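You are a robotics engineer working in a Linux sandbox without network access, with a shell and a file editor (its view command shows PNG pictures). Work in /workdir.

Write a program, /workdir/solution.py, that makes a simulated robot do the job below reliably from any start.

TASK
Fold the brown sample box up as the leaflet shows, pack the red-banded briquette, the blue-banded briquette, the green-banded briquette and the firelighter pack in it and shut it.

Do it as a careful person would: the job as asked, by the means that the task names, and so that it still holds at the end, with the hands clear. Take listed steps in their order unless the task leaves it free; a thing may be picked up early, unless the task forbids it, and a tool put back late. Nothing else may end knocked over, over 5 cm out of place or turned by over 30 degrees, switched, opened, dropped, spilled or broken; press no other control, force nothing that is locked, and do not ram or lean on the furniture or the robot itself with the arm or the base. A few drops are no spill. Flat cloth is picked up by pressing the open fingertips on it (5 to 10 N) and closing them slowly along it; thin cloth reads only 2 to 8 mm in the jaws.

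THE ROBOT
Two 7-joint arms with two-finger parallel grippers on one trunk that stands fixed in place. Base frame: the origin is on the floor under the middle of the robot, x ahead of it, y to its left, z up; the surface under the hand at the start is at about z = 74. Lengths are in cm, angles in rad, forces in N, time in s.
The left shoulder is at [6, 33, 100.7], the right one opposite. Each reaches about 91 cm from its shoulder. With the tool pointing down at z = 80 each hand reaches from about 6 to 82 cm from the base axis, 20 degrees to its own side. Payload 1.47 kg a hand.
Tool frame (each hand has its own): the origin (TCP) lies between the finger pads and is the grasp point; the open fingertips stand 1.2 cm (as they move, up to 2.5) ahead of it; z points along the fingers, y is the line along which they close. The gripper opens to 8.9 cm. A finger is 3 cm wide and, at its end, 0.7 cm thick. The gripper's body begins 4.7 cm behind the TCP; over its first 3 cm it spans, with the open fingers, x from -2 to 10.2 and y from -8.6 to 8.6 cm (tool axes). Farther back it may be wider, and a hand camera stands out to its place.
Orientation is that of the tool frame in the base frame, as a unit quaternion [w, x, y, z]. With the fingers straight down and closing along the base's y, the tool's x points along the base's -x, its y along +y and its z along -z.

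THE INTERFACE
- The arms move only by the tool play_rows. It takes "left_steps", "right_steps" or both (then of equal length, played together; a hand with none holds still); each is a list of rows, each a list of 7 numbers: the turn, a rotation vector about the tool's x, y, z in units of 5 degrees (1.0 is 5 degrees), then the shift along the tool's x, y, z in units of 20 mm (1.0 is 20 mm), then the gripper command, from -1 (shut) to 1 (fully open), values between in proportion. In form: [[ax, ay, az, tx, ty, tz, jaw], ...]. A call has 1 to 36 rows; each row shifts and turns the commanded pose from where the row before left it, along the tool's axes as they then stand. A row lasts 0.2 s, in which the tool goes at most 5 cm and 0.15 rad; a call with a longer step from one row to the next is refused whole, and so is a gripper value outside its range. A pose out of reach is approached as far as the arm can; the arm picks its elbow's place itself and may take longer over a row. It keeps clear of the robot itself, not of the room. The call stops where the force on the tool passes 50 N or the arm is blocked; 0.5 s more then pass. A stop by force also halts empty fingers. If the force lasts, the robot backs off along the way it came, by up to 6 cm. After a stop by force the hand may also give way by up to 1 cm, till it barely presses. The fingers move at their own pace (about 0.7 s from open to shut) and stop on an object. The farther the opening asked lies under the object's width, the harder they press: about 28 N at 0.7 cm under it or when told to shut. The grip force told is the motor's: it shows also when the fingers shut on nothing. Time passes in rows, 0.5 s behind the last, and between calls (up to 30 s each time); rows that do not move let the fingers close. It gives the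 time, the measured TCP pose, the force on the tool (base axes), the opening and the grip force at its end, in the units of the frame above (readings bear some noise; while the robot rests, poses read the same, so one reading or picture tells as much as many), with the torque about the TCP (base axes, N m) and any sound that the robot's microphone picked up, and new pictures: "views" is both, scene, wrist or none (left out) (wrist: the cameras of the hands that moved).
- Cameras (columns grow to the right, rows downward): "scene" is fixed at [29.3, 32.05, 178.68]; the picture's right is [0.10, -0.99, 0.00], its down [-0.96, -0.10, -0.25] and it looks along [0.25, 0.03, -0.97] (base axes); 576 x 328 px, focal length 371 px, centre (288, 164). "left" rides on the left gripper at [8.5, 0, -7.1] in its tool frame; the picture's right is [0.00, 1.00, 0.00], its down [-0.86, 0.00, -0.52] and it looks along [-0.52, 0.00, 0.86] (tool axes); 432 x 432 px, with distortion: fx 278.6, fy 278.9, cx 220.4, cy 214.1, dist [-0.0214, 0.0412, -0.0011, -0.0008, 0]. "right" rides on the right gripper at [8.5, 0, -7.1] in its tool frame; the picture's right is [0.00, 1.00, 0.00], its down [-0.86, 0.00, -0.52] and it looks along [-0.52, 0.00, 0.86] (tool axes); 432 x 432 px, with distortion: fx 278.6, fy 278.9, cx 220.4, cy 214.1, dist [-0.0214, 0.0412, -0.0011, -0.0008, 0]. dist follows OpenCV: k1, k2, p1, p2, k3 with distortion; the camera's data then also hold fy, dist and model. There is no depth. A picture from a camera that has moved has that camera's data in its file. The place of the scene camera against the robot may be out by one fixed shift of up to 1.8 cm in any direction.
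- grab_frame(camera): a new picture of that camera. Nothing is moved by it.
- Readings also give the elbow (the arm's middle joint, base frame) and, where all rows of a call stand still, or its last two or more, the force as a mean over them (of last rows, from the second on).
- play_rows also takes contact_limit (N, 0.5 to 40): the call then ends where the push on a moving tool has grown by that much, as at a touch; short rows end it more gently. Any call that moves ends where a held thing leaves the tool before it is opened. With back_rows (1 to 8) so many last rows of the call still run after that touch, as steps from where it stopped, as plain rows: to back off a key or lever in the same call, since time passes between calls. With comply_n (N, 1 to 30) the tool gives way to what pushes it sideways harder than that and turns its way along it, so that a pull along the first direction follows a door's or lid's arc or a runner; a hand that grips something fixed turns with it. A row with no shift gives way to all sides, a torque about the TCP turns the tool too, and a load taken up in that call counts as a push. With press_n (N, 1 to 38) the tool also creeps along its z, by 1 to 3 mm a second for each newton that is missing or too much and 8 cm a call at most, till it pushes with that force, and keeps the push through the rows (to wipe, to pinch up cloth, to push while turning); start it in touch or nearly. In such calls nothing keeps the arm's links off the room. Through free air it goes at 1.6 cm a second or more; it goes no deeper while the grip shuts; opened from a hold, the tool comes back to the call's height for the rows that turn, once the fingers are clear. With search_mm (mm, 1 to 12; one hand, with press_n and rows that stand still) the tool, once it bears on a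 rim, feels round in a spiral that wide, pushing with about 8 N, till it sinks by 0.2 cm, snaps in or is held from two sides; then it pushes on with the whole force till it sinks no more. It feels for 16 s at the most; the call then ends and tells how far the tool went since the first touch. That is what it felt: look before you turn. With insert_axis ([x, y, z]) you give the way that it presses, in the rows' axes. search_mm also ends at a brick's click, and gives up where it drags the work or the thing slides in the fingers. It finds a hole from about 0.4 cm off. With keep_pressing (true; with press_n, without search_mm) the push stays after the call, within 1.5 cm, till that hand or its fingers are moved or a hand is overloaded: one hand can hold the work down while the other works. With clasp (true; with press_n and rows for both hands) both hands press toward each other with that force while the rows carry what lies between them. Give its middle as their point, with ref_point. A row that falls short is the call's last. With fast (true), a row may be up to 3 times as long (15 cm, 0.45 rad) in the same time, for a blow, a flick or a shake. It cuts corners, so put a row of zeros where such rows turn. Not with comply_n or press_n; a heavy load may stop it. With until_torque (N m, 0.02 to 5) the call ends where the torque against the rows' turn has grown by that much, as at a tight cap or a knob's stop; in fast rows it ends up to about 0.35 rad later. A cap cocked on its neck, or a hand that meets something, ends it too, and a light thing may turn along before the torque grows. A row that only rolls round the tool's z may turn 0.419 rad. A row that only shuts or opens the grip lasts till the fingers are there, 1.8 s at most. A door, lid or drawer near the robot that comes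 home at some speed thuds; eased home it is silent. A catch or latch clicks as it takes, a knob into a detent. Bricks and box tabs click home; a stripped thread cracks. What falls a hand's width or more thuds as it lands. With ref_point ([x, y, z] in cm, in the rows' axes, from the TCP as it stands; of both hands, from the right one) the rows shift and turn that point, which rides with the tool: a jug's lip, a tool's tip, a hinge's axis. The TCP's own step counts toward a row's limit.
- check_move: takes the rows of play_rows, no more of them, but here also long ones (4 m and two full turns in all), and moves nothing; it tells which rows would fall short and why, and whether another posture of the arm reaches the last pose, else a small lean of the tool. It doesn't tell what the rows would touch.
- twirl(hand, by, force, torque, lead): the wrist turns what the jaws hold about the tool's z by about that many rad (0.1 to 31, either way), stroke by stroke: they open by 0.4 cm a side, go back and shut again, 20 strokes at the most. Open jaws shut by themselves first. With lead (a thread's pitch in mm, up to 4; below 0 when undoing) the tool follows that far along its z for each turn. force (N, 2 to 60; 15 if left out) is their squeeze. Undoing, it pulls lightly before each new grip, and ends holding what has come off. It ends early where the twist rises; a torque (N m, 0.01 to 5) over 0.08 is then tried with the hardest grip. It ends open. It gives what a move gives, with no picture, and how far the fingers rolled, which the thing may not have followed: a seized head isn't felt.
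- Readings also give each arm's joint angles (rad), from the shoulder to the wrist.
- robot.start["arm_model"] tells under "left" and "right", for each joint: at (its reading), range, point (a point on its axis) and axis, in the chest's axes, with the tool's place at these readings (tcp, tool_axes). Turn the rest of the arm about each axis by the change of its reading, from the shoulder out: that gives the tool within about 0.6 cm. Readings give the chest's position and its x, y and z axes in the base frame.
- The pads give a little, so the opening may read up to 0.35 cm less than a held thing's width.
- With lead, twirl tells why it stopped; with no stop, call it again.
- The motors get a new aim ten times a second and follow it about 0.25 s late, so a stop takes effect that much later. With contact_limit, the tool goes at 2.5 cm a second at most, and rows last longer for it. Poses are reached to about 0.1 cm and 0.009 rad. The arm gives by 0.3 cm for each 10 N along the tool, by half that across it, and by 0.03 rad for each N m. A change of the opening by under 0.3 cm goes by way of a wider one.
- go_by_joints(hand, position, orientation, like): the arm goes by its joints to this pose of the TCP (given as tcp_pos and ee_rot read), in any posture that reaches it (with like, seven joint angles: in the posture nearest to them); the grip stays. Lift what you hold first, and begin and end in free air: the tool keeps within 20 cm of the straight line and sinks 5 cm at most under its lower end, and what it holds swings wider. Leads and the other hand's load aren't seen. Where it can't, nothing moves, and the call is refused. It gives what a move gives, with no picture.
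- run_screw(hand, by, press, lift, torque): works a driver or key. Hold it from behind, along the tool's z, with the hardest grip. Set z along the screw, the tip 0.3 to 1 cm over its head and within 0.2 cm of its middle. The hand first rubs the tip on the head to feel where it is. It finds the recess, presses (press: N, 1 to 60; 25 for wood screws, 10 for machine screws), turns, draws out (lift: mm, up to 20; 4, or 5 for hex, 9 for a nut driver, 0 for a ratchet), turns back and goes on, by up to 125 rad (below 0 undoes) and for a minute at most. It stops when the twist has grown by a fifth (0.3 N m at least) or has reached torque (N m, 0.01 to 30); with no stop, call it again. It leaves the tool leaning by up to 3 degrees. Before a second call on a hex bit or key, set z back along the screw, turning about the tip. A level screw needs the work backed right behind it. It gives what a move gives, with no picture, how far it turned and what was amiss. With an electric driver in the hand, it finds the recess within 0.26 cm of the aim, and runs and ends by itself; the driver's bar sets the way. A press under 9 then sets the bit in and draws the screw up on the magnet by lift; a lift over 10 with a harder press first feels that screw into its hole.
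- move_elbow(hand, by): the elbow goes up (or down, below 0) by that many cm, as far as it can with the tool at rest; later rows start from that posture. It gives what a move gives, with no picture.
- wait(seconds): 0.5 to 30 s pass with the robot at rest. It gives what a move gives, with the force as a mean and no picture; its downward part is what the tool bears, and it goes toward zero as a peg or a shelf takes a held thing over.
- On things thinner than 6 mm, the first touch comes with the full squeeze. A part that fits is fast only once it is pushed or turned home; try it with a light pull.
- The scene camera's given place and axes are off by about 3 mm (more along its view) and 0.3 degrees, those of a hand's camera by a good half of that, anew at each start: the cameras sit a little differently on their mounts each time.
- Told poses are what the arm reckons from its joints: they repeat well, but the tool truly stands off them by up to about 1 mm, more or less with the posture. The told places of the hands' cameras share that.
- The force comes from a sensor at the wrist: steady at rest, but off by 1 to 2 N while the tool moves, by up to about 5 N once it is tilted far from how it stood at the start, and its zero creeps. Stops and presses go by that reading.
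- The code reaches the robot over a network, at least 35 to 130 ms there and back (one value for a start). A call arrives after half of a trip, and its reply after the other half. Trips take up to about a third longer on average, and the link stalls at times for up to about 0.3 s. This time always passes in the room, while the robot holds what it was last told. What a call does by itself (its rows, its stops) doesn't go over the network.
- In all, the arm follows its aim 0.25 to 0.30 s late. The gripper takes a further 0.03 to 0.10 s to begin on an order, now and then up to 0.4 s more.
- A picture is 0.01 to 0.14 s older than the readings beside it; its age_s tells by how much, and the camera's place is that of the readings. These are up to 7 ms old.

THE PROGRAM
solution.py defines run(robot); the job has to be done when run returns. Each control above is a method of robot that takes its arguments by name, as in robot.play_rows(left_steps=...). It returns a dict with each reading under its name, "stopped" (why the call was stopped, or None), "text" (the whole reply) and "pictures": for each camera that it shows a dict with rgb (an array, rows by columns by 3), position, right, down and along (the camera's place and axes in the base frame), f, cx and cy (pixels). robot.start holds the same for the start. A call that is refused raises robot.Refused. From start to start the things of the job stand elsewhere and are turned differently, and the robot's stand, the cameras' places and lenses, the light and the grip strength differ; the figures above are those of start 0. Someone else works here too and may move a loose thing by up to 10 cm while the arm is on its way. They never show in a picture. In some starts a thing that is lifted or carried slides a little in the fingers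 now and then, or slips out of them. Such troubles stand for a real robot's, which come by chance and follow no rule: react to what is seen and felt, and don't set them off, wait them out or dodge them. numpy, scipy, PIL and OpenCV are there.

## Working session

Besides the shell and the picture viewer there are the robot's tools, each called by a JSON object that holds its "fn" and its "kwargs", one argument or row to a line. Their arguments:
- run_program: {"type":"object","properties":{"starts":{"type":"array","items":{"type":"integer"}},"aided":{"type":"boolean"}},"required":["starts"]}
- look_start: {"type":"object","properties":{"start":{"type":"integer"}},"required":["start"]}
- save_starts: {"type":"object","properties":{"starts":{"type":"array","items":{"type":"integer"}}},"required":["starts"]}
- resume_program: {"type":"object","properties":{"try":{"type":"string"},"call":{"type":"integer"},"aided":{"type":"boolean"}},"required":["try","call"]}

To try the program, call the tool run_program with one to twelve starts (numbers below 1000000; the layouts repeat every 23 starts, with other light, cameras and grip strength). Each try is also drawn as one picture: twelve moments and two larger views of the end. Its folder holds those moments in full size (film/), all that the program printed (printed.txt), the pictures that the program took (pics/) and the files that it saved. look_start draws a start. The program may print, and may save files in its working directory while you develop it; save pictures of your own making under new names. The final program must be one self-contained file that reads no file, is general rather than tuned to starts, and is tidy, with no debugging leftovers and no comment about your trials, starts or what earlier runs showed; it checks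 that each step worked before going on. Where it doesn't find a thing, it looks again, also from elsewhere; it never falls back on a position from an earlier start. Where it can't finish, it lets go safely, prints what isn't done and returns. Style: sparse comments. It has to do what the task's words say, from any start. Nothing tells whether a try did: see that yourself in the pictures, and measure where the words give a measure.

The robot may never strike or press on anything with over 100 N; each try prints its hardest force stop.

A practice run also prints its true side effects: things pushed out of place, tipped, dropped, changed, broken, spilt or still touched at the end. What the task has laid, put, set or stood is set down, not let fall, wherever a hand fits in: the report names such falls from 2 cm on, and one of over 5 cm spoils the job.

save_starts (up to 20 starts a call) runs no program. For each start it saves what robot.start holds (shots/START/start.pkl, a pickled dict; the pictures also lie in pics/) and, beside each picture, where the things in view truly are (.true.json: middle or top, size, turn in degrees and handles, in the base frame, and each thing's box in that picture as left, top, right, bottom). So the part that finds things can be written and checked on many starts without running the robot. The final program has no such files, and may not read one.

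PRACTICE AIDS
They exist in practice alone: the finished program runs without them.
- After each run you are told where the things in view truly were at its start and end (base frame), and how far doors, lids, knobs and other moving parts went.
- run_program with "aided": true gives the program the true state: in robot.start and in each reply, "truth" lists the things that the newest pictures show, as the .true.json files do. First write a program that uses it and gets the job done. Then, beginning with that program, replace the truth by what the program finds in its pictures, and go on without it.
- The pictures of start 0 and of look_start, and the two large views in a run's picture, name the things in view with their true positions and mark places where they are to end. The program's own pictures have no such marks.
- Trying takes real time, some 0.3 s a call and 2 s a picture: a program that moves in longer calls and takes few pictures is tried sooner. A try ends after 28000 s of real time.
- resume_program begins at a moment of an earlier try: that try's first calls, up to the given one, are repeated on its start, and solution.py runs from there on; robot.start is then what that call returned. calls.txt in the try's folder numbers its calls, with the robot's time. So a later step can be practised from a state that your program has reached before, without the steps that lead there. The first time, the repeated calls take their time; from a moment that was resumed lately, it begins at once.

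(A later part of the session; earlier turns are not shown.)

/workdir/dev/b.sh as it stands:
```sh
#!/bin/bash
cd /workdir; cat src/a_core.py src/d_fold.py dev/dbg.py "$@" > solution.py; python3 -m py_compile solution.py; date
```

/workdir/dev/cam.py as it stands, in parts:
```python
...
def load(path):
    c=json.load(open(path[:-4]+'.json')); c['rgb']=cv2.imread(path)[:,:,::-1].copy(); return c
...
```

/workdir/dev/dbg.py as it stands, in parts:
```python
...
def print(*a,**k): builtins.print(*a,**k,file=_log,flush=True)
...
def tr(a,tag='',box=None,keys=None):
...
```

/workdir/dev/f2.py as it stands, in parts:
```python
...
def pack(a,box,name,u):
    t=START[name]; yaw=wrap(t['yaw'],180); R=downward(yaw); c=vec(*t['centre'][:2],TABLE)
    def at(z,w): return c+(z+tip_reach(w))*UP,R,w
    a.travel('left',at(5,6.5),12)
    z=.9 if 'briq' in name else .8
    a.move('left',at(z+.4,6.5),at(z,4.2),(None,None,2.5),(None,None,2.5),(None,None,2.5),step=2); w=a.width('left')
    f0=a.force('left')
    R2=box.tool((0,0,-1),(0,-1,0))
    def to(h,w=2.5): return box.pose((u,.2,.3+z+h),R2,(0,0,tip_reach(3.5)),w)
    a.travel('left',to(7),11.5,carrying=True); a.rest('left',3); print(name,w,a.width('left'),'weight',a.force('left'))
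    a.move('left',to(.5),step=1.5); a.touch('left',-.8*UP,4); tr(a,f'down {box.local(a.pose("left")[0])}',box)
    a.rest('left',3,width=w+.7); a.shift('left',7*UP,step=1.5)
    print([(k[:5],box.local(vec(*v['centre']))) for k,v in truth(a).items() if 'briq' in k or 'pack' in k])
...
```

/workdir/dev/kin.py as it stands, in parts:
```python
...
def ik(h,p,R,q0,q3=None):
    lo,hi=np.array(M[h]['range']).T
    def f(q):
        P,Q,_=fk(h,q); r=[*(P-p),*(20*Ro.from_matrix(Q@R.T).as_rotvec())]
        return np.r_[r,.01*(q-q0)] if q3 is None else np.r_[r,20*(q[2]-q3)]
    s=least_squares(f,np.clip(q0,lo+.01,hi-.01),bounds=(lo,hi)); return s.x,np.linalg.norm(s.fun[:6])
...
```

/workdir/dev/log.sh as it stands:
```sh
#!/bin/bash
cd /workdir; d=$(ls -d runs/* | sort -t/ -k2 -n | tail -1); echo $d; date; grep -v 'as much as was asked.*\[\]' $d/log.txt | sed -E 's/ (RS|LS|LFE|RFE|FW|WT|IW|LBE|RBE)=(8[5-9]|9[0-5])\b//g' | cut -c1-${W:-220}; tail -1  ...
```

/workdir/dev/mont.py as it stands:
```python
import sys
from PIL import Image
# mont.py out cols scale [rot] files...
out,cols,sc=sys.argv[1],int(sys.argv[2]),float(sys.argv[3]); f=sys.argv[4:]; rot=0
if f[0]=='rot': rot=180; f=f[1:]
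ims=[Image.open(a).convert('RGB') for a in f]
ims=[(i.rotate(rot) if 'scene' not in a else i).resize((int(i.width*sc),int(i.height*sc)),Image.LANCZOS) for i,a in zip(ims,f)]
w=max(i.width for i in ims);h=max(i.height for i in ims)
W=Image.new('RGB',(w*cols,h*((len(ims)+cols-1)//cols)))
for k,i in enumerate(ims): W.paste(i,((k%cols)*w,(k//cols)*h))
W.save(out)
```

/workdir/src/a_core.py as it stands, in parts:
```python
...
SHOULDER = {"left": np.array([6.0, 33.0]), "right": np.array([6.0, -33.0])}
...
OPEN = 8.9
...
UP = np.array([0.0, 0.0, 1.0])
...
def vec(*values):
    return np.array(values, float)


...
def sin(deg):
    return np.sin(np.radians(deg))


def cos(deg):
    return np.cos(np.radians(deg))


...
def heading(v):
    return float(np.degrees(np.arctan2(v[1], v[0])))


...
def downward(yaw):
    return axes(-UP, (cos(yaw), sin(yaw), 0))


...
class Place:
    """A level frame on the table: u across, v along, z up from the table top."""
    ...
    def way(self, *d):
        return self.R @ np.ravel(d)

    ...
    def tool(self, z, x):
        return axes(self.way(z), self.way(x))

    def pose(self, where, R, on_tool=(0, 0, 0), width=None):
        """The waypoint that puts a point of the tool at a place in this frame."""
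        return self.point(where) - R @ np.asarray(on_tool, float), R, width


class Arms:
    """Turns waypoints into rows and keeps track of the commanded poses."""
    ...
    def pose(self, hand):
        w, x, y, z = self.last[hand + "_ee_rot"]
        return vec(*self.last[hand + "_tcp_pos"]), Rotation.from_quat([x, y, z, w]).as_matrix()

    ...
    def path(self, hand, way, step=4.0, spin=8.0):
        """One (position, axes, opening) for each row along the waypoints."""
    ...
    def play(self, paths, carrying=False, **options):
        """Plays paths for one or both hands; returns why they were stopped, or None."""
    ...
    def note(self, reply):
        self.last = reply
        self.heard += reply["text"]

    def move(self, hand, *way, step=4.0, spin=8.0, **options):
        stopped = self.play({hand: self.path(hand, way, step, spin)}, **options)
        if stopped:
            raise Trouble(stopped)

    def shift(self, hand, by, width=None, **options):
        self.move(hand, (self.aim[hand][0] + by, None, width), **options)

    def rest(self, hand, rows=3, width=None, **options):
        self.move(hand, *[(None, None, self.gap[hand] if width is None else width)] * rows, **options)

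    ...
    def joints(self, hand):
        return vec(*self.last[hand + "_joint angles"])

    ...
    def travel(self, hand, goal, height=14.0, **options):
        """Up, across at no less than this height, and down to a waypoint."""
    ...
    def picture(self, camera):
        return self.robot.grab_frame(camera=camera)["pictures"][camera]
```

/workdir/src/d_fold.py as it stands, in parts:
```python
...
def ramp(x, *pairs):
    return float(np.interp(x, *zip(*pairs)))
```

```bash
cd /workdir && dev/log.sh
```

```text
runs/039_start0
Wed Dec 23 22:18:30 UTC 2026
282s  box(60.1,14.3,90 tilt2) BW=2 RW=97 rF[-2.2 -6.2 22.4]
   straighten right [127. -68. -59. 124. -54. 100.  81.] -> [ 32. -18.   1. 130.   1.  68.  33.] 2.9s miss 0.05
   straighten left [-141.   26.  150.  133.  -13.   70.   17.] -> [  5. -22.   0. 133.   0.  69.   5.] 4.3s miss 0.05
306s held box(60.1,14.2,90 tilt4) BW=4 RW=97 lF[ 3.4  8.  21.4]
312s ready box(60.1,14.2,90 tilt4) BW=4 RW=97 lF[ 3.   7.7 21.4]
315s wing 60 box(60.1,14.2,90 tilt4) BW=4 LW=59 RW=97 lF[ 3.5  7.2 20.9] rF[-3.  -0.2 -3.4]
318s wing 131 box(60.4,14.5,91 tilt4) BW=4 LW=129 RW=97 lF[ 1.7  4.7 20.6] rF[-3.1  0.7  0.4]
319s wing 165 box(60.4,14.5,91 tilt4) BW=4 LW=163 RW=97 lF[ 2.   4.8 20.9] rF[-1.6 -0.1  2.2]
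320s wing 170 box(60.4,14.5,91 tilt4) BW=4 LW=167 RW=97 lF[ 1.9  5.  20.9] rF[-2.1  0.1  2.4]
323s free box(60.4,14.5,91 tilt4) BW=4 LW=89 RW=97 lF[ 2.   4.7 20.8]
331s ready box(60.4,14.5,91 tilt4) BW=4 LW=89 RW=97 lF[ 2.4  4.5 22.9]
334s flap 60 box(60.5,14.5,92 tilt4) BW=4 FLAP=49 LW=89 RW=97 lF[ 1.6  3.  21.9] rF[-2.   5.6 -0.5]
337s flap 148 box(60.5,14.6,92 tilt4) BW=4 FLAP=135 LW=89 RW=97 lF[ 1.6  2.5 21.5] rF[0.3 2.4 2.7]
339s free box(60.5,14.6,92 tilt4) BW=4 FLAP=69 LW=89 RW=97 lF[ 0.8  3.9 22.2]
   straighten left [ -8.  47.  35.  79. -28.  64. -57.] -> [ 16.  41.   1.  80.  -1.  60. -71.] 1.7s miss 0.08
363s pinched 0.94 box(60.6,14.5,92) BW=6 LW=89 RW=97 lF[ 0.6  3.6 12.5]
   straighten right [ 113.  -45.  -83.  160.  -21.    4. -136.] -> [ 112.  -40.  -73.  160.   19.    3. -165.] 1.7s miss 0.08
376s ready box(49.5,14.6,90 tilt11) BW=7 FLAP=69 LW=95 rF[-1.4  0.3 -0.1]
380s down box(49.6,14.6,89) BW=26 FLAP=69 LW=90 lF[ 2.2  4.3 14.3] rF[-0.7 -0.2 -0.7]
382s back 60 box(49.7,14.5,90) BW=54 LID=2 FLAP=69 LW=89 lF[ 1.8  3.3 13.6] rF[-0.5  1.4 -0.6]
384s back 85 box(49.8,14.5,90) BW=82 LID=4 FLAP=69 LW=89 lF[ 1.4  3.6 15.1] rF[-0.6  1.4 -0.3]
385s back 96 box(50.0,14.4,90) BW=91 LID=7 FLAP=69 LW=89 lF[ 1.3  1.  15.2] rF[-1.4  5.4  1.9]
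387s free box(50.0,14.4,90) BW=34 FLAP=69 LW=89 lF[ 0.6  0.5 15.1]
391s left off box(49.8,14.5,90) BW=33 FLAP=69 LW=89
398s stop box(49.6,14.5,89) BW=33 FLAP=69 LW=89
   straighten right [ 113.  -45.  -84.  160.  -24.    3. -134.] -> [ 111.  -40.  -72.  160.   20.    3. -166.] 2.5s miss 0.11
406s ready box(49.6,14.5,89) BW=33 FLAP=69 LW=89 rF[-0.7 -0.2 -0.4]
409s back box(49.8,14.8,88 tilt1) BW=82 LID=2 FLAP=69 LW=89 lF[-0.4 -1.4  0. ] rF[-0.8  1.  -0.3]
411s lid 75 box(49.5,15.2,88 tilt15) BW=89 LID=2 FLAP=69 LW=89 lF[ 0.4 -1.9 -1.5] rF[-1.1  1.8  0.5]
412s lid 60 box(49.8,15.4,88 tilt18) BW=91 LID=7 FLAP=69 LW=89 lF[ 1.7 -8.5 -3.3] rF[-3.3  8.5  4.4]
414s lid 45 box(50.2,15.6,88 tilt20) RBE=118 LBE=118 BW=92 LID=25 FLAP=69 LW=89 lF[  3.8 -17.1  -7. ] rF[-5.  18.1 11.5]
416s lid 30 box(49.6,15.0,90) LBE=106 BW=91 LID=57 FLAP=54 LW=89 RW=97 lF[-0.4 -2.1  0.9] rF[-0.2  1.6  0.8]
417s lid 23 box(49.6,15.0,90) LBE=104 BW=91 LID=64 FLAP=54 LW=89 RW=97 lF[-1.  -1.9  1.1] rF[-0.6  1.6  0.7]
TEXT clock: 417.9
left_tcp_pos: [61.13, 11.97, 76.61]
left_ee_rot ... es: [2.513, -1.011, -1.937, 2.272, -0.283, 0.101, -2.674] | right_elbow: [29.81, -44.21, 114.7] | left joints allow a turn about the tool's z of: [3.491, -2.793] | chest position: [-0.01, -0.01, 100.69] |
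left [61.13 11.97 76.61] [ 17.  77.   2.  27.   8. 107.  15.] [34.5, 24.4, 102.12]
right [47.46  5.5  84.18] [ 144.  -58. -111.  130.  -16.    6. -153.] [29.81, -44.21, 114.7]
goal left [61.3  12.   80.75]
CHECK every row is in reach
<run_path>.Trouble: the left hand fell 4.1 cm short
194 418.0 s check_move
```

```bash
cd /workdir && cat dev/kin.py | head -60; cat tab2.py | head -30; python3 tab2.py 2>/dev/null | head -30
```

```text
import pickle,numpy as np
from scipy.spatial.transform import Rotation as Ro
from scipy.optimize import least_squares
np.set_printoptions(precision=1,suppress=True,linewidth=200)
S=pickle.load(open('/workdir/shots/0/start.pkl','rb')); M=S['arm_model']; CH=np.array([0,0,100.69])
def fk(h,q):
    m=M[h]; R=np.eye(3); t=np.zeros(3); pts=[]
    for a,p,q0,qi in zip(m['axis'],m['point'],m['at'],q):
        pts.append(R@np.array(p)+t+CH)
        r=Ro.from_rotvec(np.array(a)*(qi-q0)).as_matrix(); t=t+R@(np.array(p)-r@np.array(p)); R=R@r
    return R@np.array(m['tcp'])+t+CH,R@np.array(m['tool_axes']).T,np.array(pts)
def ik(h,p,R,q0,q3=None):
    lo,hi=np.array(M[h]['range']).T
    def f(q):
        P,Q,_=fk(h,q); r=[*(P-p),*(20*Ro.from_matrix(Q@R.T).as_rotvec())]
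        return np.r_[r,.01*(q-q0)] if q3 is None else np.r_[r,20*(q[2]-q3)]
    s=least_squares(f,np.clip(q0,lo+.01,hi-.01),bounds=(lo,hi)); return s.x,np.linalg.norm(s.fun[:6])
if __name__=='__main__':
    print(M['right'])
    for k in range(0,23,2):
        s=pickle.load(open(f'/workdir/shots/{k}/start.pkl','rb'))
        print(k,np.degrees(s['left_joint angles']).round(),np.array(s['left_elbow']).round(),np.degrees(s['right_joint angles']).round(),np.array(s['right_elbow']).round(),fk('left',s['left_joint angles'])[0]-s['left_tcp_pos'])
    for h in M:
        for q in ([0,0,0,1.57,0,1.57,0],[0,0,.5,1.57,0,1.57,0],[0,.5,.5,1.57,0,1.57,0],[.5,0,0,1.57,0,1.57,.5]):
            p,R,pts=fk(h,q); print(h,q,p,R[:,0],R[:,2],pts[3],pts[4])
import json,pickle,numpy as np
acc={}
for i in range(23):
    T={}
    for c in ['scene','left','right']:
        for t in json.load(open(f'shots/{i}/pics/000_{c}.true.json'))['things']:
            T[t['name']]=t
    b=T['brown sample box']; a=np.radians(b['yaw']); u=np.array([np.cos(a),np.sin(a),0]); v=np.array([-u[1],u[0],0]); R=np.array([u,v,[0,0,1]])
    c=np.array(b['centre']); c[2]=74
    for n,t in T.items():
        if n.startswith('brown'):
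            for k in ['centre','pivot','top']:
                if k in t: acc.setdefault((n,k),[]).append(R@(np.array(t[k])-c))
            if 'axis' in t: acc.setdefault((n,'axis'),[]).append(R@np.array(t['axis']))
            if 'handles' in t: acc.setdefault((n,'handle'),[]).append(R@(np.array(t['handles'][0])-c))
            if 'shut_open' in t: acc.setdefault((n,'so'),[]).append(t['shut_open']+[t['now']])
    if 'folded green t-shirt' in T: print(i,T['folded green t-shirt'])
for k in sorted(acc): print(k,np.round(np.mean(acc[k],0),2),np.round(np.std(acc[k],0),2),len(acc[k]))
2 {'name': 'folded green t-shirt', 'centre': [60.7, -22.0, 77.1], 'size': [18.9, 22.9, 2.1], 'yaw': -89.0, 'tilt': 0, 'foot_top_z': [75.8, 78.3], 'box': [-2, 128, 118, 276]}
7 {'name': 'folded green t-shirt', 'centre': [60.7, -17.0, 77.1], 'size': [18.9, 22.9, 2.1], 'yaw': -89.0, 'tilt': 0, 'foot_top_z': [75.8, 78.3], 'box': [-2, 155, 127, 290]}
8 {'name': 'folded green t-shirt', 'centre': [60.7, -22.0, 77.1], 'size': [18.9, 22.9, 2.1], 'yaw': -89.0, 'tilt': 0, 'foot_top_z': [75.8, 78.3], 'box': [-2, 151, 135, 287]}
10 {'name': 'folded green t-shirt', 'centre': [61.0, -16.6, 75.0], 'size': [18.9, 22.9, 2.1], 'yaw': -91.0, 'tilt': 0, 'foot_top_z': [73.8, 76.2], 'box': [-2, 153, 144, 278]}
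11 {'name': 'folded green t-shirt', 'centre': [65.7, -22.0, 77.1], 'size': [18.9, 22.9, 2.1], 'yaw': -89.0, 'tilt': 0, 'foot_top_z': [75.8, 78.3], 'box': [-2, 180, 135, 294]}
18 {'name': 'folded green t-shirt', 'centre': [60.7, -27.0, 77.1], 'size': [18.9, 22.9, 2.1], 'yaw': -89.0, 'tilt': 0, 'foot_top_z': [75.8, 78.3], 'box': [-2, 130, 110, 289]}
22 {'name': 'folded green t-shirt', 'centre': [60.7, -17.0, 77.1], 'size': [18.9, 22.9, 2.1], 'yaw': -89.0, 'tilt': 0, 'foot_top_z': [75.8, 78.3], 'box': [-2, 162, 140, 298]}
('brown sample box', 'centre') [0.  0.  0.1] [0. 0. 0.] 23
('brown sample box back wall', 'axis') [1. 0. 0.] [0.   0.01 0.  ] 22
('brown sample box back wall', 'centre') [-0.    9.89  0.1 ] [0.06 0.04 0.  ] 22
('brown sample box back wall', 'pivot') [-0.01  7.41  0.1 ] [0.05 0.04 0.  ] 22
('brown sample box back wall', 'so') [90.  0.  0.] [0. 0. 0.] 22
('brown sample box front wall', 'axis') [-1. -0.  0.] [0.   0.01 0.  ] 22
('brown sample box front wall', 'centre') [ 0.02 -9.88  0.1 ] [0.05 0.04 0.  ] 22
('brown sample box front wall', 'pivot') [ 0.01 -7.41  0.1 ] [0.05 0.04 0.  ] 22
('brown sample box front wall', 'so') [90.  0.  0.] [0. 0. 0.] 22
('brown sample box inner wall', 'axis') [-1. -0.  0.] [0.   0.01 0.  ] 21
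('brown sample box inner wall', 'centre') [  0.04 -15.42   0.1 ] [0.08 0.04 0.  ] 21
('brown sample box inner wall', 'handle') [ 1.000e-02 -1.704e+01  1.000e-01] [0.08 0.03 0.  ] 21
('brown sample box inner wall', 'pivot') [  0.02 -12.99   0.1 ] [0.08 0.04 0.  ] 21
('brown sample box inner wall', 'so') [90.  0.  0.] [0. 0. 0.] 21
('brown sample box inside', 'top') [0.   0.17 0.3 ] [0.05 0.05 0.  ] 23
('brown sample box left back ear', 'axis') [1. 0. 0.] [0. 0. 0.] 9
('brown sample box left back ear', 'centre') [-12.59   9.79   0.1 ] [0.06 0.06 0.  ] 9
('brown sample box left back ear', 'handle') [-11.62  11.89   0.1 ] [0.05 0.06 0.  ] 9
('brown sample box left back ear', 'pivot') [-12.67   7.03   0.1 ] [0.04 0.06 0.  ] 9
('brown sample box left back ear', 'so') [90.  0.  0.] [0. 0. 0.] 9
('brown sample box left front ear', 'axis') [-1. -0.  0.] [0.   0.01 0.  ] 20
('brown sample box left front ear', 'centre') [-12.57 -10.03   0.1 ] [0.05 0.06 0.  ] 20
('brown sample box left front ear', 'handle') [-11.58 -12.28   0.1 ] [0.06 0.07 0.  ] 20
```

```bash
cd /workdir && cat > dev/ik1.py <<'E'
import sys; sys.path.insert(0,'dev')
from kin import *
exec(open('src/a_core.py').read())
def best(h,p,R):
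    out=[]
    side=-1 if h=='left' else 1
    b=heading(p[:2]-15*R[:2,2]-SHOULDER[h])
    for j5 in (0,-60,60):
      for j7 in (-120,0,120):
        q,e=ik(h,p,R,np.radians([side*b,0,0,100,j5,70,j7]),0)
        if e<.05: out.append(tuple(np.degrees(q).round()))
    return sorted(set(out),key=lambda q:abs(q[4]))[:1]
if __name__=='__main__':
  print(np.degrees(M['right']['range']).round().T)
  for cam in (1,-1):
    for y in (9,19):
      for x in (49.5,54.5):
        box=Place(x,y,90)
        for t,tilt in ((25,48),(85,60)):
            R=box.tool((sin(tilt),0,-cos(tilt)),(0,cam,0)); p,_,_=box.pose((-9.85,7.4+9.2*cos(t),9.2*sin(t)),R)
            print(cam,x,y,t,[[int(v) for v in q] for q in best('right',p,R)])
E
python3 dev/ik1.py
```

```text
[[-175. -116. -175.   -3. -175.  -95. -175.]
 [ 175.  118.  175.  181.  175.  178.  175.]]
1 49.5 9 25 [[17, 32, 0, 145, -75, -47, -86]]
1 49.5 9 85 [[11, 38, 0, 128, -88, -58, -74]]
1 54.5 9 25 [[14, 37, 0, 132, -86, -46, -75]]
1 54.5 9 85 [[21, 19, 0, 131, 91, 54, 125]]
1 49.5 19 25 [[33, 36, 0, 134, -66, -43, -78]]
1 49.5 19 85 [[24, 41, 0, 120, -78, -54, -68]]
1 54.5 19 25 [[28, 40, 0, 122, -78, -42, -67]]
1 54.5 19 85 [[22, 47, 0, 106, -86, -54, -58]]
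-1 49.5 9 25 [[37, 11, 0, 148, 106, 38, -62]]
-1 49.5 9 85 [[24, 13, 0, 140, 96, 53, -58]]
-1 54.5 9 25 [[32, 16, 0, 140, 99, 39, -58]]
-1 54.5 9 85 [[21, 19, 0, 131, 91, 54, -55]]
-1 49.5 19 25 [[33, 36, 0, 134, -66, -43, 102]]
-1 49.5 19 85 [[24, 41, 0, 120, -78, -54, 112]]
-1 54.5 19 25 [[28, 40, 0, 122, -78, -42, 113]]
-1 54.5 19 85 [[22, 47, 0, 106, -86, -54, 122]]
```

```bash
cd /workdir && grep -n -E '^(17[0-9]|18[0-4]) ' runs/039_start0/calls.txt; cat > dev/f3.py <<'E'

TIP=np.array([(x,s*y,z) for x in (-1.5,1.5) for s in (-1,1) for y,z in ((.6,2.45),(1.2,1.4))])
def against(box,where,normal,R,gap=0):
    n=box.way(normal); c=(TIP-(0,0,2.45))@R.T@n
    return box.pose(vec(*where)+vec(*normal)*(gap-c.min()),R,(0,0,2.45),0)

def close(a,box,hold=23):
    Rl=box.tool((0,sin(20),-cos(20)),(0,-1,0))
    def stop(c): return box.pose((-2,-7.6-c,4.0),Rl,(-1.5,0,1.2),OPEN)
    a.travel('left',stop(1.5),10); a.move('left',stop(0),step=1); tr(a,'stop',box)
    def hook(t,clear=0):
        tilt=ramp(t,(30,48),(60,60)); R=box.tool((sin(tilt),0,-cos(tilt)),(0,-1,0)); rho=9.2
        return box.pose((-9.85-clear,7.4+rho*cos(t),rho*sin(t)),R,(1.5,1.2*np.sign(R[2,1]),2.45-ramp(t,(30,3.2),(60,2.8))),0)
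    def lid(th,gap=0):
        s=ramp(th,(30,6),(80,4.3)); tilt=ramp(th,(40,52),(70,60)); R=box.tool((sin(tilt),0,-cos(tilt)),(0,-1,0))
        return against(box,(-7,7.4-s*cos(th),5.07+s*sin(th)),(0,sin(th),cos(th)),R,.15+gap)
    a.travel('right',hook(22,4),16); a.move('right',hook(22),step=1); tr(a,'ready',box); print(np.degrees(a.joints('right')))
    a.move('right',*[hook(t) for t in range(27,86,5)],step=2.2); tr(a,f'back',box)
    for ts in ((90,85,80,75),(70,65,60),(55,50,45),(40,35,30),(26,hold,hold)):
        a.move('right',*[lid(t) for t in ts],step=.6); tr(a,f'lid {ts[-1]}',box)
    Rv=box.tool((0,0,-1),(0,-1,0))
    def push(v): return box.pose((-.5,v,5.55),Rv,(-1.5,0,1.2),OPEN)
    a.move('left',stop(1),push(-9.8),step=2); a.picture('left')
    for v in (-8,-7.2,-6.6,-6.1):
        a.move('left',push(v),step=.4); tr(a,f'flap {v}',box)
    a.picture('left')
    for ts,v in (((20,17,15),-6.2),((13,11,9),-6.7),((6,3),-7.5)):
        pl=a.path('left',[push(v)],9)
        a.play({'right':a.path('right',[lid(t) for t in ts],.3),'left':pl*1}); tr(a,f'lid {ts[-1]}',box)
    a.shift('left',box.way(0,-2,1),step=1); tr(a,'left off',box)
    for g in (0,-.3,-.6,-.9):
        a.move('right',lid(0,g),lid(0,g),step=.3); tr(a,f'press {g}',box)
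    a.shift('right',9*UP,step=1); tr(a,'off',box)
    for k in range(2):
        a.note(a.robot.wait(seconds=5)); a.rest('right',1); tr(a,'wait',box)
    a.picture('left'); a.picture('scene')
E
cat > dev/e22.py <<'E'

def run(robot):
    a=Arms(robot); box=Place(49.8,14.5,90); tr(a)
    a.travel('right',(vec(38,-15,92),downward(0),0),14)
    close(a,box)
E
dev/b.sh dev/f1.py dev/f2.py dev/f3.py dev/e22.py
```

```text
170:170 378.0 s play_rows
171:171 380.0 s play_rows
172:172 381.9 s play_rows
173:173 383.5 s play_rows
174:174 384.9 s play_rows
175:175 386.7 s play_rows
176:176 387.6 s play_rows
177:177 389.6 s play_rows
178:178 390.8 s play_rows
179:179 395.2 s play_rows
180:180 396.7 s play_rows
181:181 397.7 s play_rows
182:182 398.9 s play_rows
183:183 400.2 s play_rows
184:184 402.7 s go_by_joints
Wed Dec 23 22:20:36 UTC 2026
```

{"fn": "resume_program", "kwargs": {
  "try": "039_start0",
  "call": 178,
  "aided": true
}}

```text
start 0: the program ran to its end; ended at 456 s after 37 calls; force stops 0; side effects: sample box flap is still touched; picture: runs/040_start0/film.png
truly, at the start (base frame, cm): brown sample box middle [54.4, 17.7, 74.1], turned -95.0 degrees; red-banded briquette middle [46.5, 36.4, 75.7], turned -24.0 degrees; brown sample box inside top [54.5, 17.6, 74.3], turned -95.0 degrees; blue-banded briquette middle [53.5, 46.6, 75.7], turned -35.0 degrees; green-banded briquette middle [66.3, 36.1, 75.7], turned -9.0 degrees; firelighter pack middle [70.2, 46.2, 75.3], turned -40.0 degrees; brown sample box right front ear middle [43.3, 6.0, 74.1], turned to -0.0 degrees (shut 90.0, open 0.0); brown sample box right side middle [53.2, 5.1, 74.1], turned to 0.0 degrees (shut 90.0, open 0.0); brown sample box front wall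 middle [44.5, 18.5, 74.1], turned to -0.0 degrees (shut 90.0, open 0.0); brown sample box wall top middle [41.7, 18.8, 74.1], turned to -0.0 degrees (shut 90.0, open 0.0); brown sample box inner wall middle [39.0, 19.0, 74.1], turned to -0.0 degrees (shut 90.0, open 0.0); brown sample box right back ear middle [63.0, 4.2, 74.1], turned to 0.0 degrees (shut 90.0, open 0.0); brown sample box back wall middle [64.2, 16.8, 74.1], turned to -0.0 degrees (shut 90.0, open 0.0); brown sample box left front ear middle [45.5, 31.1, 74.1], turned to -0.0 degrees (shut 90.0, open 0.0); brown sample box right lid wing middle [72.8, 4.4, 74.1], turned to 0.0 degrees (shut 90.0, open 0.0); brown sample box left side middle [55.5, 30.2, 74.1], turned to 0.0 degrees (shut 90.0, open 0.0)
truly, at the end (base frame, cm): brown sample box middle [49.8, 15.0, 74.1], turned 102.0 degrees; red-banded briquette middle [46.5, 36.4, 75.7], turned -24.0 degrees; brown sample box inside top [49.6, 15.0, 74.3], turned 102.0 degrees; blue-banded briquette middle [53.5, 46.6, 75.7], turned -35.0 degrees; green-banded briquette middle [66.3, 36.1, 75.7], turned -9.0 degrees; firelighter pack middle [70.2, 46.2, 75.3], turned -40.0 degrees; brown sample box wall top middle [56.8, 16.5, 79.1], turned to 85.3 degrees (shut 90.0, open 0.0); brown sample box front wall middle [57.1, 16.5, 76.6], turned to 89.4 degrees (shut 90.0, open 0.0); brown sample box inner wall middle [56.4, 16.4, 76.7], turned to 93.8 degrees (shut 90.0, open 0.0); brown sample box left front ear middle [58.2, 9.3, 76.6], turned to 89.6 degrees (shut 90.0, open 0.0); brown sample box left lid wing middle [50.9, 5.3, 81.3], turned to 88.8 degrees (shut 90.0, open 0.0); brown sample box lid flap middle [54.4, 16.0, 88.1], turned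 to -30.2 degrees (shut 90.0, open 0.0); brown sample box lid middle [47.7, 14.6, 82.7], turned to 64.9 degrees (shut 90.0, open 0.0); brown sample box left side middle [51.9, 5.0, 76.6], turned to 89.2 degrees (shut 90.0, open 0.0); brown sample box left back ear middle [44.3, 6.3, 76.6], turned to 89.1 degrees (shut 90.0, open 0.0); brown sample box back wall middle [42.3, 13.5, 76.6], turned to 83.2 degrees (shut 90.0, open 0.0)
truly, parts that move: brown sample box right front ear turns from 90 (shut) to 0 (open) degrees: -0 at the start, -0 to -0 on the way, -0 at the end; brown sample box right side turns from 90 (shut) to 0 (open) degrees: 0 at the start, 0 to 89 on the way, 89 at the end; brown sample box front wall turns from 90 (shut) to 0 (open) degrees: -0 at the start, -0 to 89.4 on the way, 89.4 at the end; brown sample box wall top turns from 90 (shut) to 0 (open) degrees: -0 at the start, -0 to 86 on the way, 85.3 at the end; brown sample box inner wall turns from 90 (shut) to 0 (open) degrees: -0 at the start, -0 to 94.7 on the way, 93.8 at the end; brown sample box right back ear turns from 90 (shut) to 0 (open) degrees: 0 at the start, 0 to 101.8 on the way, 101.8 at the end; brown sample box back wall turns from 90 (shut) to 0 (open) degrees: -0 at the start, -0 to 91.6 on the way, 83.2 at the end; brown sample box left front ear turns from 90 (shut) to 0 (open) degrees: -0 at the start, -0 to 89.6 on the way, 89.6 at the end
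```

```bash
cd /workdir && dev/log.sh
```

```text
runs/040_start0
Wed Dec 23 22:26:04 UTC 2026
391s  box(49.8,14.5,90) BW=33 FLAP=69 LW=89
405s stop box(49.7,14.5,90) BW=33 LW=89 RW=97
   straighten right [105. -30. -60. 156.  60.  10. -16.] -> [ 40. -13.   1. 153.  84.  34. -30.] 2.3s miss 0.02
413s ready box(49.7,14.6,89) BW=33 FLAP=69 LW=89
[ 42.51  17.59   3.21 141.69 116.48  34.61 -65.49]
416s back box(49.8,14.7,90) BW=81 LID=2 FLAP=69 LW=89 lF[-0.1 -1.5 -0.3] rF[-0.5  1.1 -0.2]
418s lid 75 box(49.2,15.1,90 tilt13) BW=90 LID=3 FLAP=69 LW=89 lF[ 0.3 -3.4 -1.3] rF[-1.6  3.3  0.5]
419s lid 60 box(49.5,15.3,91 tilt16) RBE=102 LBE=102 BW=91 LID=12 FLAP=69 LW=89 lF[  1.9 -10.3  -4.4] rF[-3.  10.1  3.8]
421s lid 45 box(49.9,15.5,92 tilt16) LBE=117 BW=92 LID=31 FLAP=67 LW=89 RW=97 lF[  3.8 -20.1  -7.8] rF[-5.  20.5  8.2]
423s lid 30 box(49.9,15.0,93) LBE=113 BW=91 LID=49 FLAP=26 LW=89 RW=97 lF[  1.8 -10.7  -1.8] rF[-2.6 10.3  5.5]
424s lid 23 box(49.8,15.0,94) LBE=110 BW=91 LID=59 FLAP=-22 LW=89 RW=97 lF[ 0.8 -6.4  1.2] rF[-0.5  5.1  2.7]
427s flap -8 box(49.6,15.0,97) BW=90 LID=59 FLAP=-70 LW=89 RW=97 lF[ 0.1 -3.5  0.5] rF[0.6 3.3 4.5]
428s flap -7.2 box(49.5,15.1,98) BW=90 LID=58 FLAP=-81 LW=89 RW=97 lF[-0.2 -4.1  0.4] rF[0.2 3.9 5.3]
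429s flap -6.6 box(49.4,15.1,98) BW=90 LID=57 FLAP=-90 LW=89 RW=97 lF[ 0.4 -4.6  0.2] rF[-0.1  4.9  5.9]
430s flap -6.1 box(49.4,15.1,99) BW=90 LID=58 FLAP=-98 LW=89 RW=97 lF[ 0.4 -3.9  0.6] rF[0.4 3.9 4.8]
432s lid 15 box(49.3,15.0,99) BW=90 LID=67 FLAP=-74 LW=89 RW=97 lF[ 0.7 -3.2 -1.4] rF[-2.   3.8  6.5]
433s lid 9 box(49.4,15.0,100) BW=90 LID=74 FLAP=-80 LW=89 RW=97 lF[-0.1 -2.5 -0.8] rF[-1.8  3.1  5.9]
435s lid 3 box(49.4,15.0,100) BW=90 LID=79 FLAP=-76 LW=89 RW=97 lF[ 0.1 -1.7 -2.5] rF[-0.9  2.8  8.8]
436s left off box(49.4,15.0,100) BW=90 LID=84 FLAP=-50 LW=89 RW=97 lF[-0.5 -0.6 -0.2] rF[ 0.2 -0.2  2.9]
437s press 0 box(49.4,15.0,100) BW=90 LID=86 FLAP=-53 LW=89 RW=97 lF[ 0.2 -0.9 -0.7] rF[-0.2  0.7  4.9]
438s press -0.3 box(49.4,15.0,100) BW=90 LID=89 FLAP=-57 LW=89 RW=97 lF[-0.2 -1.4 -0.4] rF[-0.8  1.1  5.3]
439s press -0.6 box(49.4,15.0,100) BW=90 LID=90 FLAP=-58 LW=89 RW=97 lF[ 0.1 -1.2 -0.7] rF[-2.   2.8  9.7]
440s press -0.9 box(49.4,15.0,100) BW=90 LID=90 FLAP=-58 LW=89 RW=97 lF[ 0.4 -0.8 -0.4] rF[-4.1  5.  15.8]
443s off box(49.8,15.0,102) BW=83 LID=65 FLAP=-30 LW=89 RW=97 lF[-0.2 -0.3  0.9]
449s wait box(49.8,15.0,102) BW=83 LID=65 FLAP=-30 LW=89 RW=97 lF[-0.4 -0.2  1. ]
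456s wait box(49.8,15.0,102) BW=83 LID=65 FLAP=-30 LW=89 RW=97
215 455.7 s grab_frame
```

```bash
cd /workdir
python3 - <<'E'
s=open('/workdir/dev/f3.py').read()
s=s.replace("rho=9.2\n","rho=ramp(t,(30,9.2),(70,12.9))\n").replace("s=ramp(th,(30,6),(80,4.3))","s=ramp(th,(23,5.5),(90,8))")
open('/workdir/dev/f3.py','w').write(s)
s=open('/workdir/dev/f2.py').read()
s=s.replace("z=.9 if 'briq' in name else .8","z=1.1 if 'briq' in name else .8")
open('/workdir/dev/f2.py','w').write(s)
E
cat > dev/e23.py <<'E'

def run(robot):
    a=Arms(robot); box=Place(49.8,14.5,90); tr(a)
    a.travel('right',(vec(38,-15,92),downward(0),0),14)
    for n,u in (('firelighter pack',-6.6),('red-banded briquette',-1.55),('blue-banded briquette',2.5),('green-banded briquette',6.55)):
        pack(a,box,n,u)
    a.picture('left')
    close(a,box)
E
dev/b.sh dev/f1.py dev/f2.py dev/f3.py dev/e23.py
```

```text
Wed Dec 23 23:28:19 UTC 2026
```

{"fn": "resume_program", "kwargs": {
  "try": "039_start0",
  "call": 178,
  "aided": true
}}

```text
start 0: the program ran to its end; ended at 531 s after 85 calls; force stops 0; side effects: none; picture: runs/041_start0/film.png
truly, at the start (base frame, cm): brown sample box middle [54.4, 17.7, 74.1], turned -95.0 degrees; red-banded briquette middle [46.5, 36.4, 75.7], turned -24.0 degrees; brown sample box inside top [54.5, 17.6, 74.3], turned -95.0 degrees; blue-banded briquette middle [53.5, 46.6, 75.7], turned -35.0 degrees; green-banded briquette middle [66.3, 36.1, 75.7], turned -9.0 degrees; firelighter pack middle [70.2, 46.2, 75.3], turned -40.0 degrees; brown sample box right front ear middle [43.3, 6.0, 74.1], turned to -0.0 degrees (shut 90.0, open 0.0); brown sample box right side middle [53.2, 5.1, 74.1], turned to 0.0 degrees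 (shut 90.0, open 0.0); brown sample box front wall middle [44.5, 18.5, 74.1], turned to -0.0 degrees (shut 90.0, open 0.0); brown sample box wall top middle [41.7, 18.8, 74.1], turned to -0.0 degrees (shut 90.0, open 0.0); brown sample box inner wall middle [39.0, 19.0, 74.1], turned to -0.0 degrees (shut 90.0, open 0.0); brown sample box right back ear middle [63.0, 4.2, 74.1], turned to 0.0 degrees (shut 90.0, open 0.0); brown sample box back wall middle [64.2, 16.8, 74.1], turned to -0.0 degrees (shut 90.0, open 0.0); brown sample box left front ear middle [45.5, 31.1, 74.1], turned to -0.0 degrees (shut 90.0, open 0.0); brown sample box right lid wing middle [72.8, 4.4, 74.1], turned to 0.0 degrees (shut 90.0, open 0.0); brown sample box left side middle [55.5, 30.2, 74.1], turned to 0.0 degrees (shut 90.0, open 0.0)
truly, at the end (base frame, cm): brown sample box middle [49.8, 14.8, 74.1], turned 91.0 degrees; brown sample box wall top middle [56.9, 14.9, 79.1], turned to 85.4 degrees (shut 90.0, open 0.0); brown sample box front wall middle [57.2, 14.9, 76.6], turned to 89.4 degrees (shut 90.0, open 0.0); brown sample box inner wall middle [56.5, 14.9, 76.7], turned to 93.7 degrees (shut 90.0, open 0.0); brown sample box lid flap middle [56.0, 14.9, 77.1], turned to 87.3 degrees (shut 90.0, open 0.0); brown sample box lid middle [49.1, 14.8, 79.1], turned to 92.3 degrees (shut 90.0, open 0.0); brown sample box left lid wing middle [49.5, 5.0, 77.2], turned to 88.8 degrees (shut 90.0, open 0.0); brown sample box left side middle [49.9, 4.6, 76.6], turned to 89.5 degrees (shut 90.0, open 0.0); brown sample box left back ear middle [42.8, 7.2, 76.6], turned to 89.8 degrees (shut 90.0, open 0.0); brown sample box right side middle [49.6, 24.9, 76.6], turned to 89.5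 degrees (shut 90.0, open 0.0); brown sample box back wall middle [42.2, 14.7, 76.6], turned to 87.4 degrees (shut 90.0, open 0.0); folded green t-shirt middle [65.7, -21.9, 77.1], turned -89.0 degrees; folded green t-shirt middle [66.0, -21.5, 75.0], turned -91.0 degrees
truly, parts that move: brown sample box right front ear turns from 90 (shut) to 0 (open) degrees: -0 at the start, -0 to 89.6 on the way, 89.6 at the end; brown sample box right side turns from 90 (shut) to 0 (open) degrees: 0 at the start, 0 to 89.5 on the way, 89.5 at the end; brown sample box front wall turns from 90 (shut) to 0 (open) degrees: -0 at the start, -0 to 89.4 on the way, 89.4 at the end; brown sample box wall top turns from 90 (shut) to 0 (open) degrees: -0 at the start, -0 to 85.4 on the way, 85.4 at the end; brown sample box inner wall turns from 90 (shut) to 0 (open) degrees: -0 at the start, -0 to 93.7 on the way, 93.7 at the end; brown sample box right back ear turns from 90 (shut) to 0 (open) degrees: 0 at the start, 0 to 91 on the way, 91 at the end; brown sample box back wall turns from 90 (shut) to 0 (open) degrees: -0 at the start, -0 to 90.5 on the way, 87.4 at the end; brown sample box left front ear turns from 90 (shut) to 0 (open) degrees: -0 at the start, -0 to -0 on the way, -0 at the end
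```

```bash
cd /workdir && dev/log.sh
```

```text
runs/041_start0
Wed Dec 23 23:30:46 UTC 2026
391s  box(49.8,14.5,90) BW=33 FLAP=69 LW=89
firelighter pack 3.56 3.56 weight [ 0.2 -0.3 -0.5]
416s down [-6.56  0.19  3.6 ] box(49.8,14.5,90) BW=33 LW=89 RW=97
[('red-b', array([21.9,  3.3,  1.7])), ('blue-', array([32.1, -3.7,  1.7])), ('green', array([ 21.6, -16.5,   1.7])), ('firel', array([-6.5,  0.2,  1.6]))]
red-banded briquette 3.49 3.49 weight [ 0.  -0.3 -0.6]
435s down [-1.6   0.21  3.76] box(49.8,14.5,90) BW=33 LW=89 RW=97 lF[-0.5 -0.2  0.6]
[('red-b', array([-1.6,  0.1,  2. ])), ('blue-', array([32.1, -3.7,  1.7])), ('green', array([ 21.6, -16.5,   1.7])), ('firel', array([-7. ,  0.2,  1.6]))]
blue-banded briquette 3.49 3.49 weight [ 0.  -0.4 -0.6]
454s down [2.69 0.16 4.84] box(50.0,14.3,89) BW=33 LW=89 RW=97
[('red-b', array([-3.5, -0.1,  2.1])), ('blue-', array([2.6, 0.2, 2. ])), ('green', array([ 21.6, -16.5,   1.7])), ('firel', array([-7.2, -0. ,  1.6]))]
green-banded briquette 3.49 3.49 weight [ 0.  -0.5 -0.4]
472s down [6.59 0.09 5.07] box(50.0,14.3,89) BW=33 LW=89 RW=97 lF[ 0.8 -0.8  1.5]
[('red-b', array([-3.2, -0.1,  2.1])), ('blue-', array([2.5, 0.2, 2. ])), ('green', array([7.3, 0.2, 2. ])), ('firel', array([-6.9, -0. ,  1.6]))]
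480s stop box(49.7,14.6,90) BW=33 LW=89 lF[-0.5 -1.4  0.6]
   straighten right [103. -27. -58. 155.  65.  13. -19.] -> [ 41. -13.   1. 153.  84.  34. -30.] 2.1s miss 0.05
487s ready box(49.7,14.7,89) BW=33 FLAP=69 LW=89 lF[-0.7 -0.5  0.2] rF[-0.7  0.4 -0.4]
[ 42.97  17.48   2.58 141.92 116.48  35.12 -65.49]
490s back box(49.7,14.8,90) BW=80 LID=4 FLAP=69 LW=89 rF[-0.7  0.8 -0.1]
493s lid 75 box(49.7,14.7,90) BW=90 LID=13 FLAP=69 LW=89 lF[-0.7 -1.9 -0.6] rF[0.5 2.1 0.2]
495s lid 60 box(49.7,14.7,90) BW=90 LID=28 FLAP=69 LW=89 lF[-0.5 -2.2  0.1] rF[-0.3  1.2  2. ]
496s lid 45 box(49.7,14.7,90) BW=90 LID=42 FLAP=69 LW=89 lF[-0.8 -2.1  0. ] rF[0.1 0.8 2.1]
498s lid 30 box(49.7,14.7,90) BW=90 LID=57 FLAP=69 LW=89 lF[-0.6 -1.6  0.4] rF[0.3 0.  2. ]
499s lid 23 box(49.7,14.7,90) BW=90 LID=64 FLAP=69 LW=89 lF[-0.4 -1.7  0.2] rF[-0.2 -0.4  2.3]
502s flap -8 box(49.7,14.7,90) BW=90 LID=64 FLAP=71 LW=89 RW=97 lF[-1.  -1.6 -0.2] rF[-0.6  1.4  2.2]
503s flap -7.2 box(49.7,14.7,91) BW=90 LID=62 FLAP=84 LW=89 RW=97 lF[-0.6 -2.2 -0.8] rF[-1.3  2.6  3.7]
504s flap -6.6 box(49.7,14.7,91) BW=90 LID=62 FLAP=93 LW=89 RW=97 lF[-0.3 -2.3 -1.1] rF[-1.2  2.5  3.8]
506s flap -6.1 box(49.7,14.7,91) BW=90 LID=63 FLAP=101 LW=89 RW=97 lF[ 0.  -2.4 -1. ] rF[-1.3  2.3  3.4]
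507s lid 15 box(49.7,14.8,91) BW=90 LID=71 FLAP=105 LW=89 RW=97 lF[-0.2 -1.9 -0.5] rF[-0.4  1.9  2.5]
508s lid 9 box(49.7,14.8,91) BW=90 LID=78 FLAP=97 LW=89 RW=97 rF[-0.5  1.9  2.2]
510s lid 3 box(49.8,14.8,91) BW=90 LID=84 FLAP=95 LW=89 RW=97 rF[0.3 0.  2. ]
511s left off box(49.8,14.8,91) BW=90 LID=85 FLAP=94 LW=89 RW=97 lF[-0.6 -0.8  0.4] rF[-0.1  0.4  2. ]
512s press 0 box(49.8,14.8,91) BW=90 LID=88 FLAP=92 LW=89 RW=97 rF[-0.2  0.4  2.5]
513s press -0.3 box(49.8,14.8,91) BW=90 LID=91 FLAP=90 LW=89 RW=97 lF[-0.6 -0.5  0.2] rF[-0.1  0.7  3.1]
514s press -0.6 box(49.8,14.8,91) BW=90 LID=92 FLAP=88 LW=89 RW=97 rF[-1.2  1.6  5.8]
515s press -0.9 box(49.8,14.8,91) BW=90 LID=92 FLAP=88 LW=89 RW=97 rF[-3.2  3.8 11.8]
518s off box(49.8,14.8,91) LID=92 FLAP=87 LW=89 RW=97
524s wait box(49.8,14.8,91) LID=92 FLAP=87 LW=89 RW=97 lF[-0.4 -0.5  0.5]
531s wait box(49.8,14.8,91) LID=92 FLAP=87 LW=89 RW=97
263 530.9 s grab_frame
```

```bash
cd /workdir
cp dev/f3.py dev/f3_ok.py
python3 dev/mont.py tmp/m.png 5 0.85 $(for i in 1 4 10 13 19; do echo shots/$i/pics/000_right.png; done) $(for i in 1 4 10 13 19; do echo shots/$i/pics/000_left.png; done)  $(for i in 1 4 10 13 19; do echo shots/$i/pics/000_scene.png; done); python3 - <<'E'
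from PIL import Image
import pickle
s=pickle.load(open('/workdir/shots/4/start.pkl','rb')); print(s.keys()); print({k:(v if k!='rgb' else v.shape) for k,v in s['pictures']['left'].items()}); print({k:(v if k!='rgb' else v.shape) for k,v in s['pictures']['scene'].items()})
E
```

```text
dict_keys(['stopped', 'text', 'clock', 'left_tcp_pos', 'left_ee_rot', 'left_ft_force', 'left_moment', 'left_grip_width', 'left_grip_force', 'left_joint angles', 'left_elbow', 'right_tcp_pos', 'right_ee_rot', 'right_ft_force', 'right_moment', 'right_grip_width', 'right_grip_force', 'right_joint angles', 'right_elbow', 'chest position', 'chest axes', 'pictures', 'arm_model'])
{'position': array([ 29.33,  47.82, 115.15]), 'right': array([-5.e-04,  1.e+00, -4.e-04]), 'down': array([8.564e-01, 6.000e-04, 5.164e-01]), 'along': array([ 5.164e-01, -1.000e-04, -8.564e-01]), 'f': 278.6, 'cx': 220.4, 'cy': 214.1, 'fy': 278.9, 'dist': array([-0.0214,  0.0412, -0.0011, -0.0008,  0.    ]), 'model': 'radial', 'age_s': 0.045, 'rgb': (432, 432, 3)}
{'position': array([ 19.83, -58.25, 127.09]), 'right': array([ 0.9144, -0.4049,  0.    ]), 'down': array([-0.1729, -0.3904, -0.9043]), 'along': array([ 0.3661,  0.8269, -0.4269]), 'f': 450.6, 'cx': 288.0, 'cy': 164.0, 'age_s': 0.039, 'rgb': (328, 576, 3)}
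```

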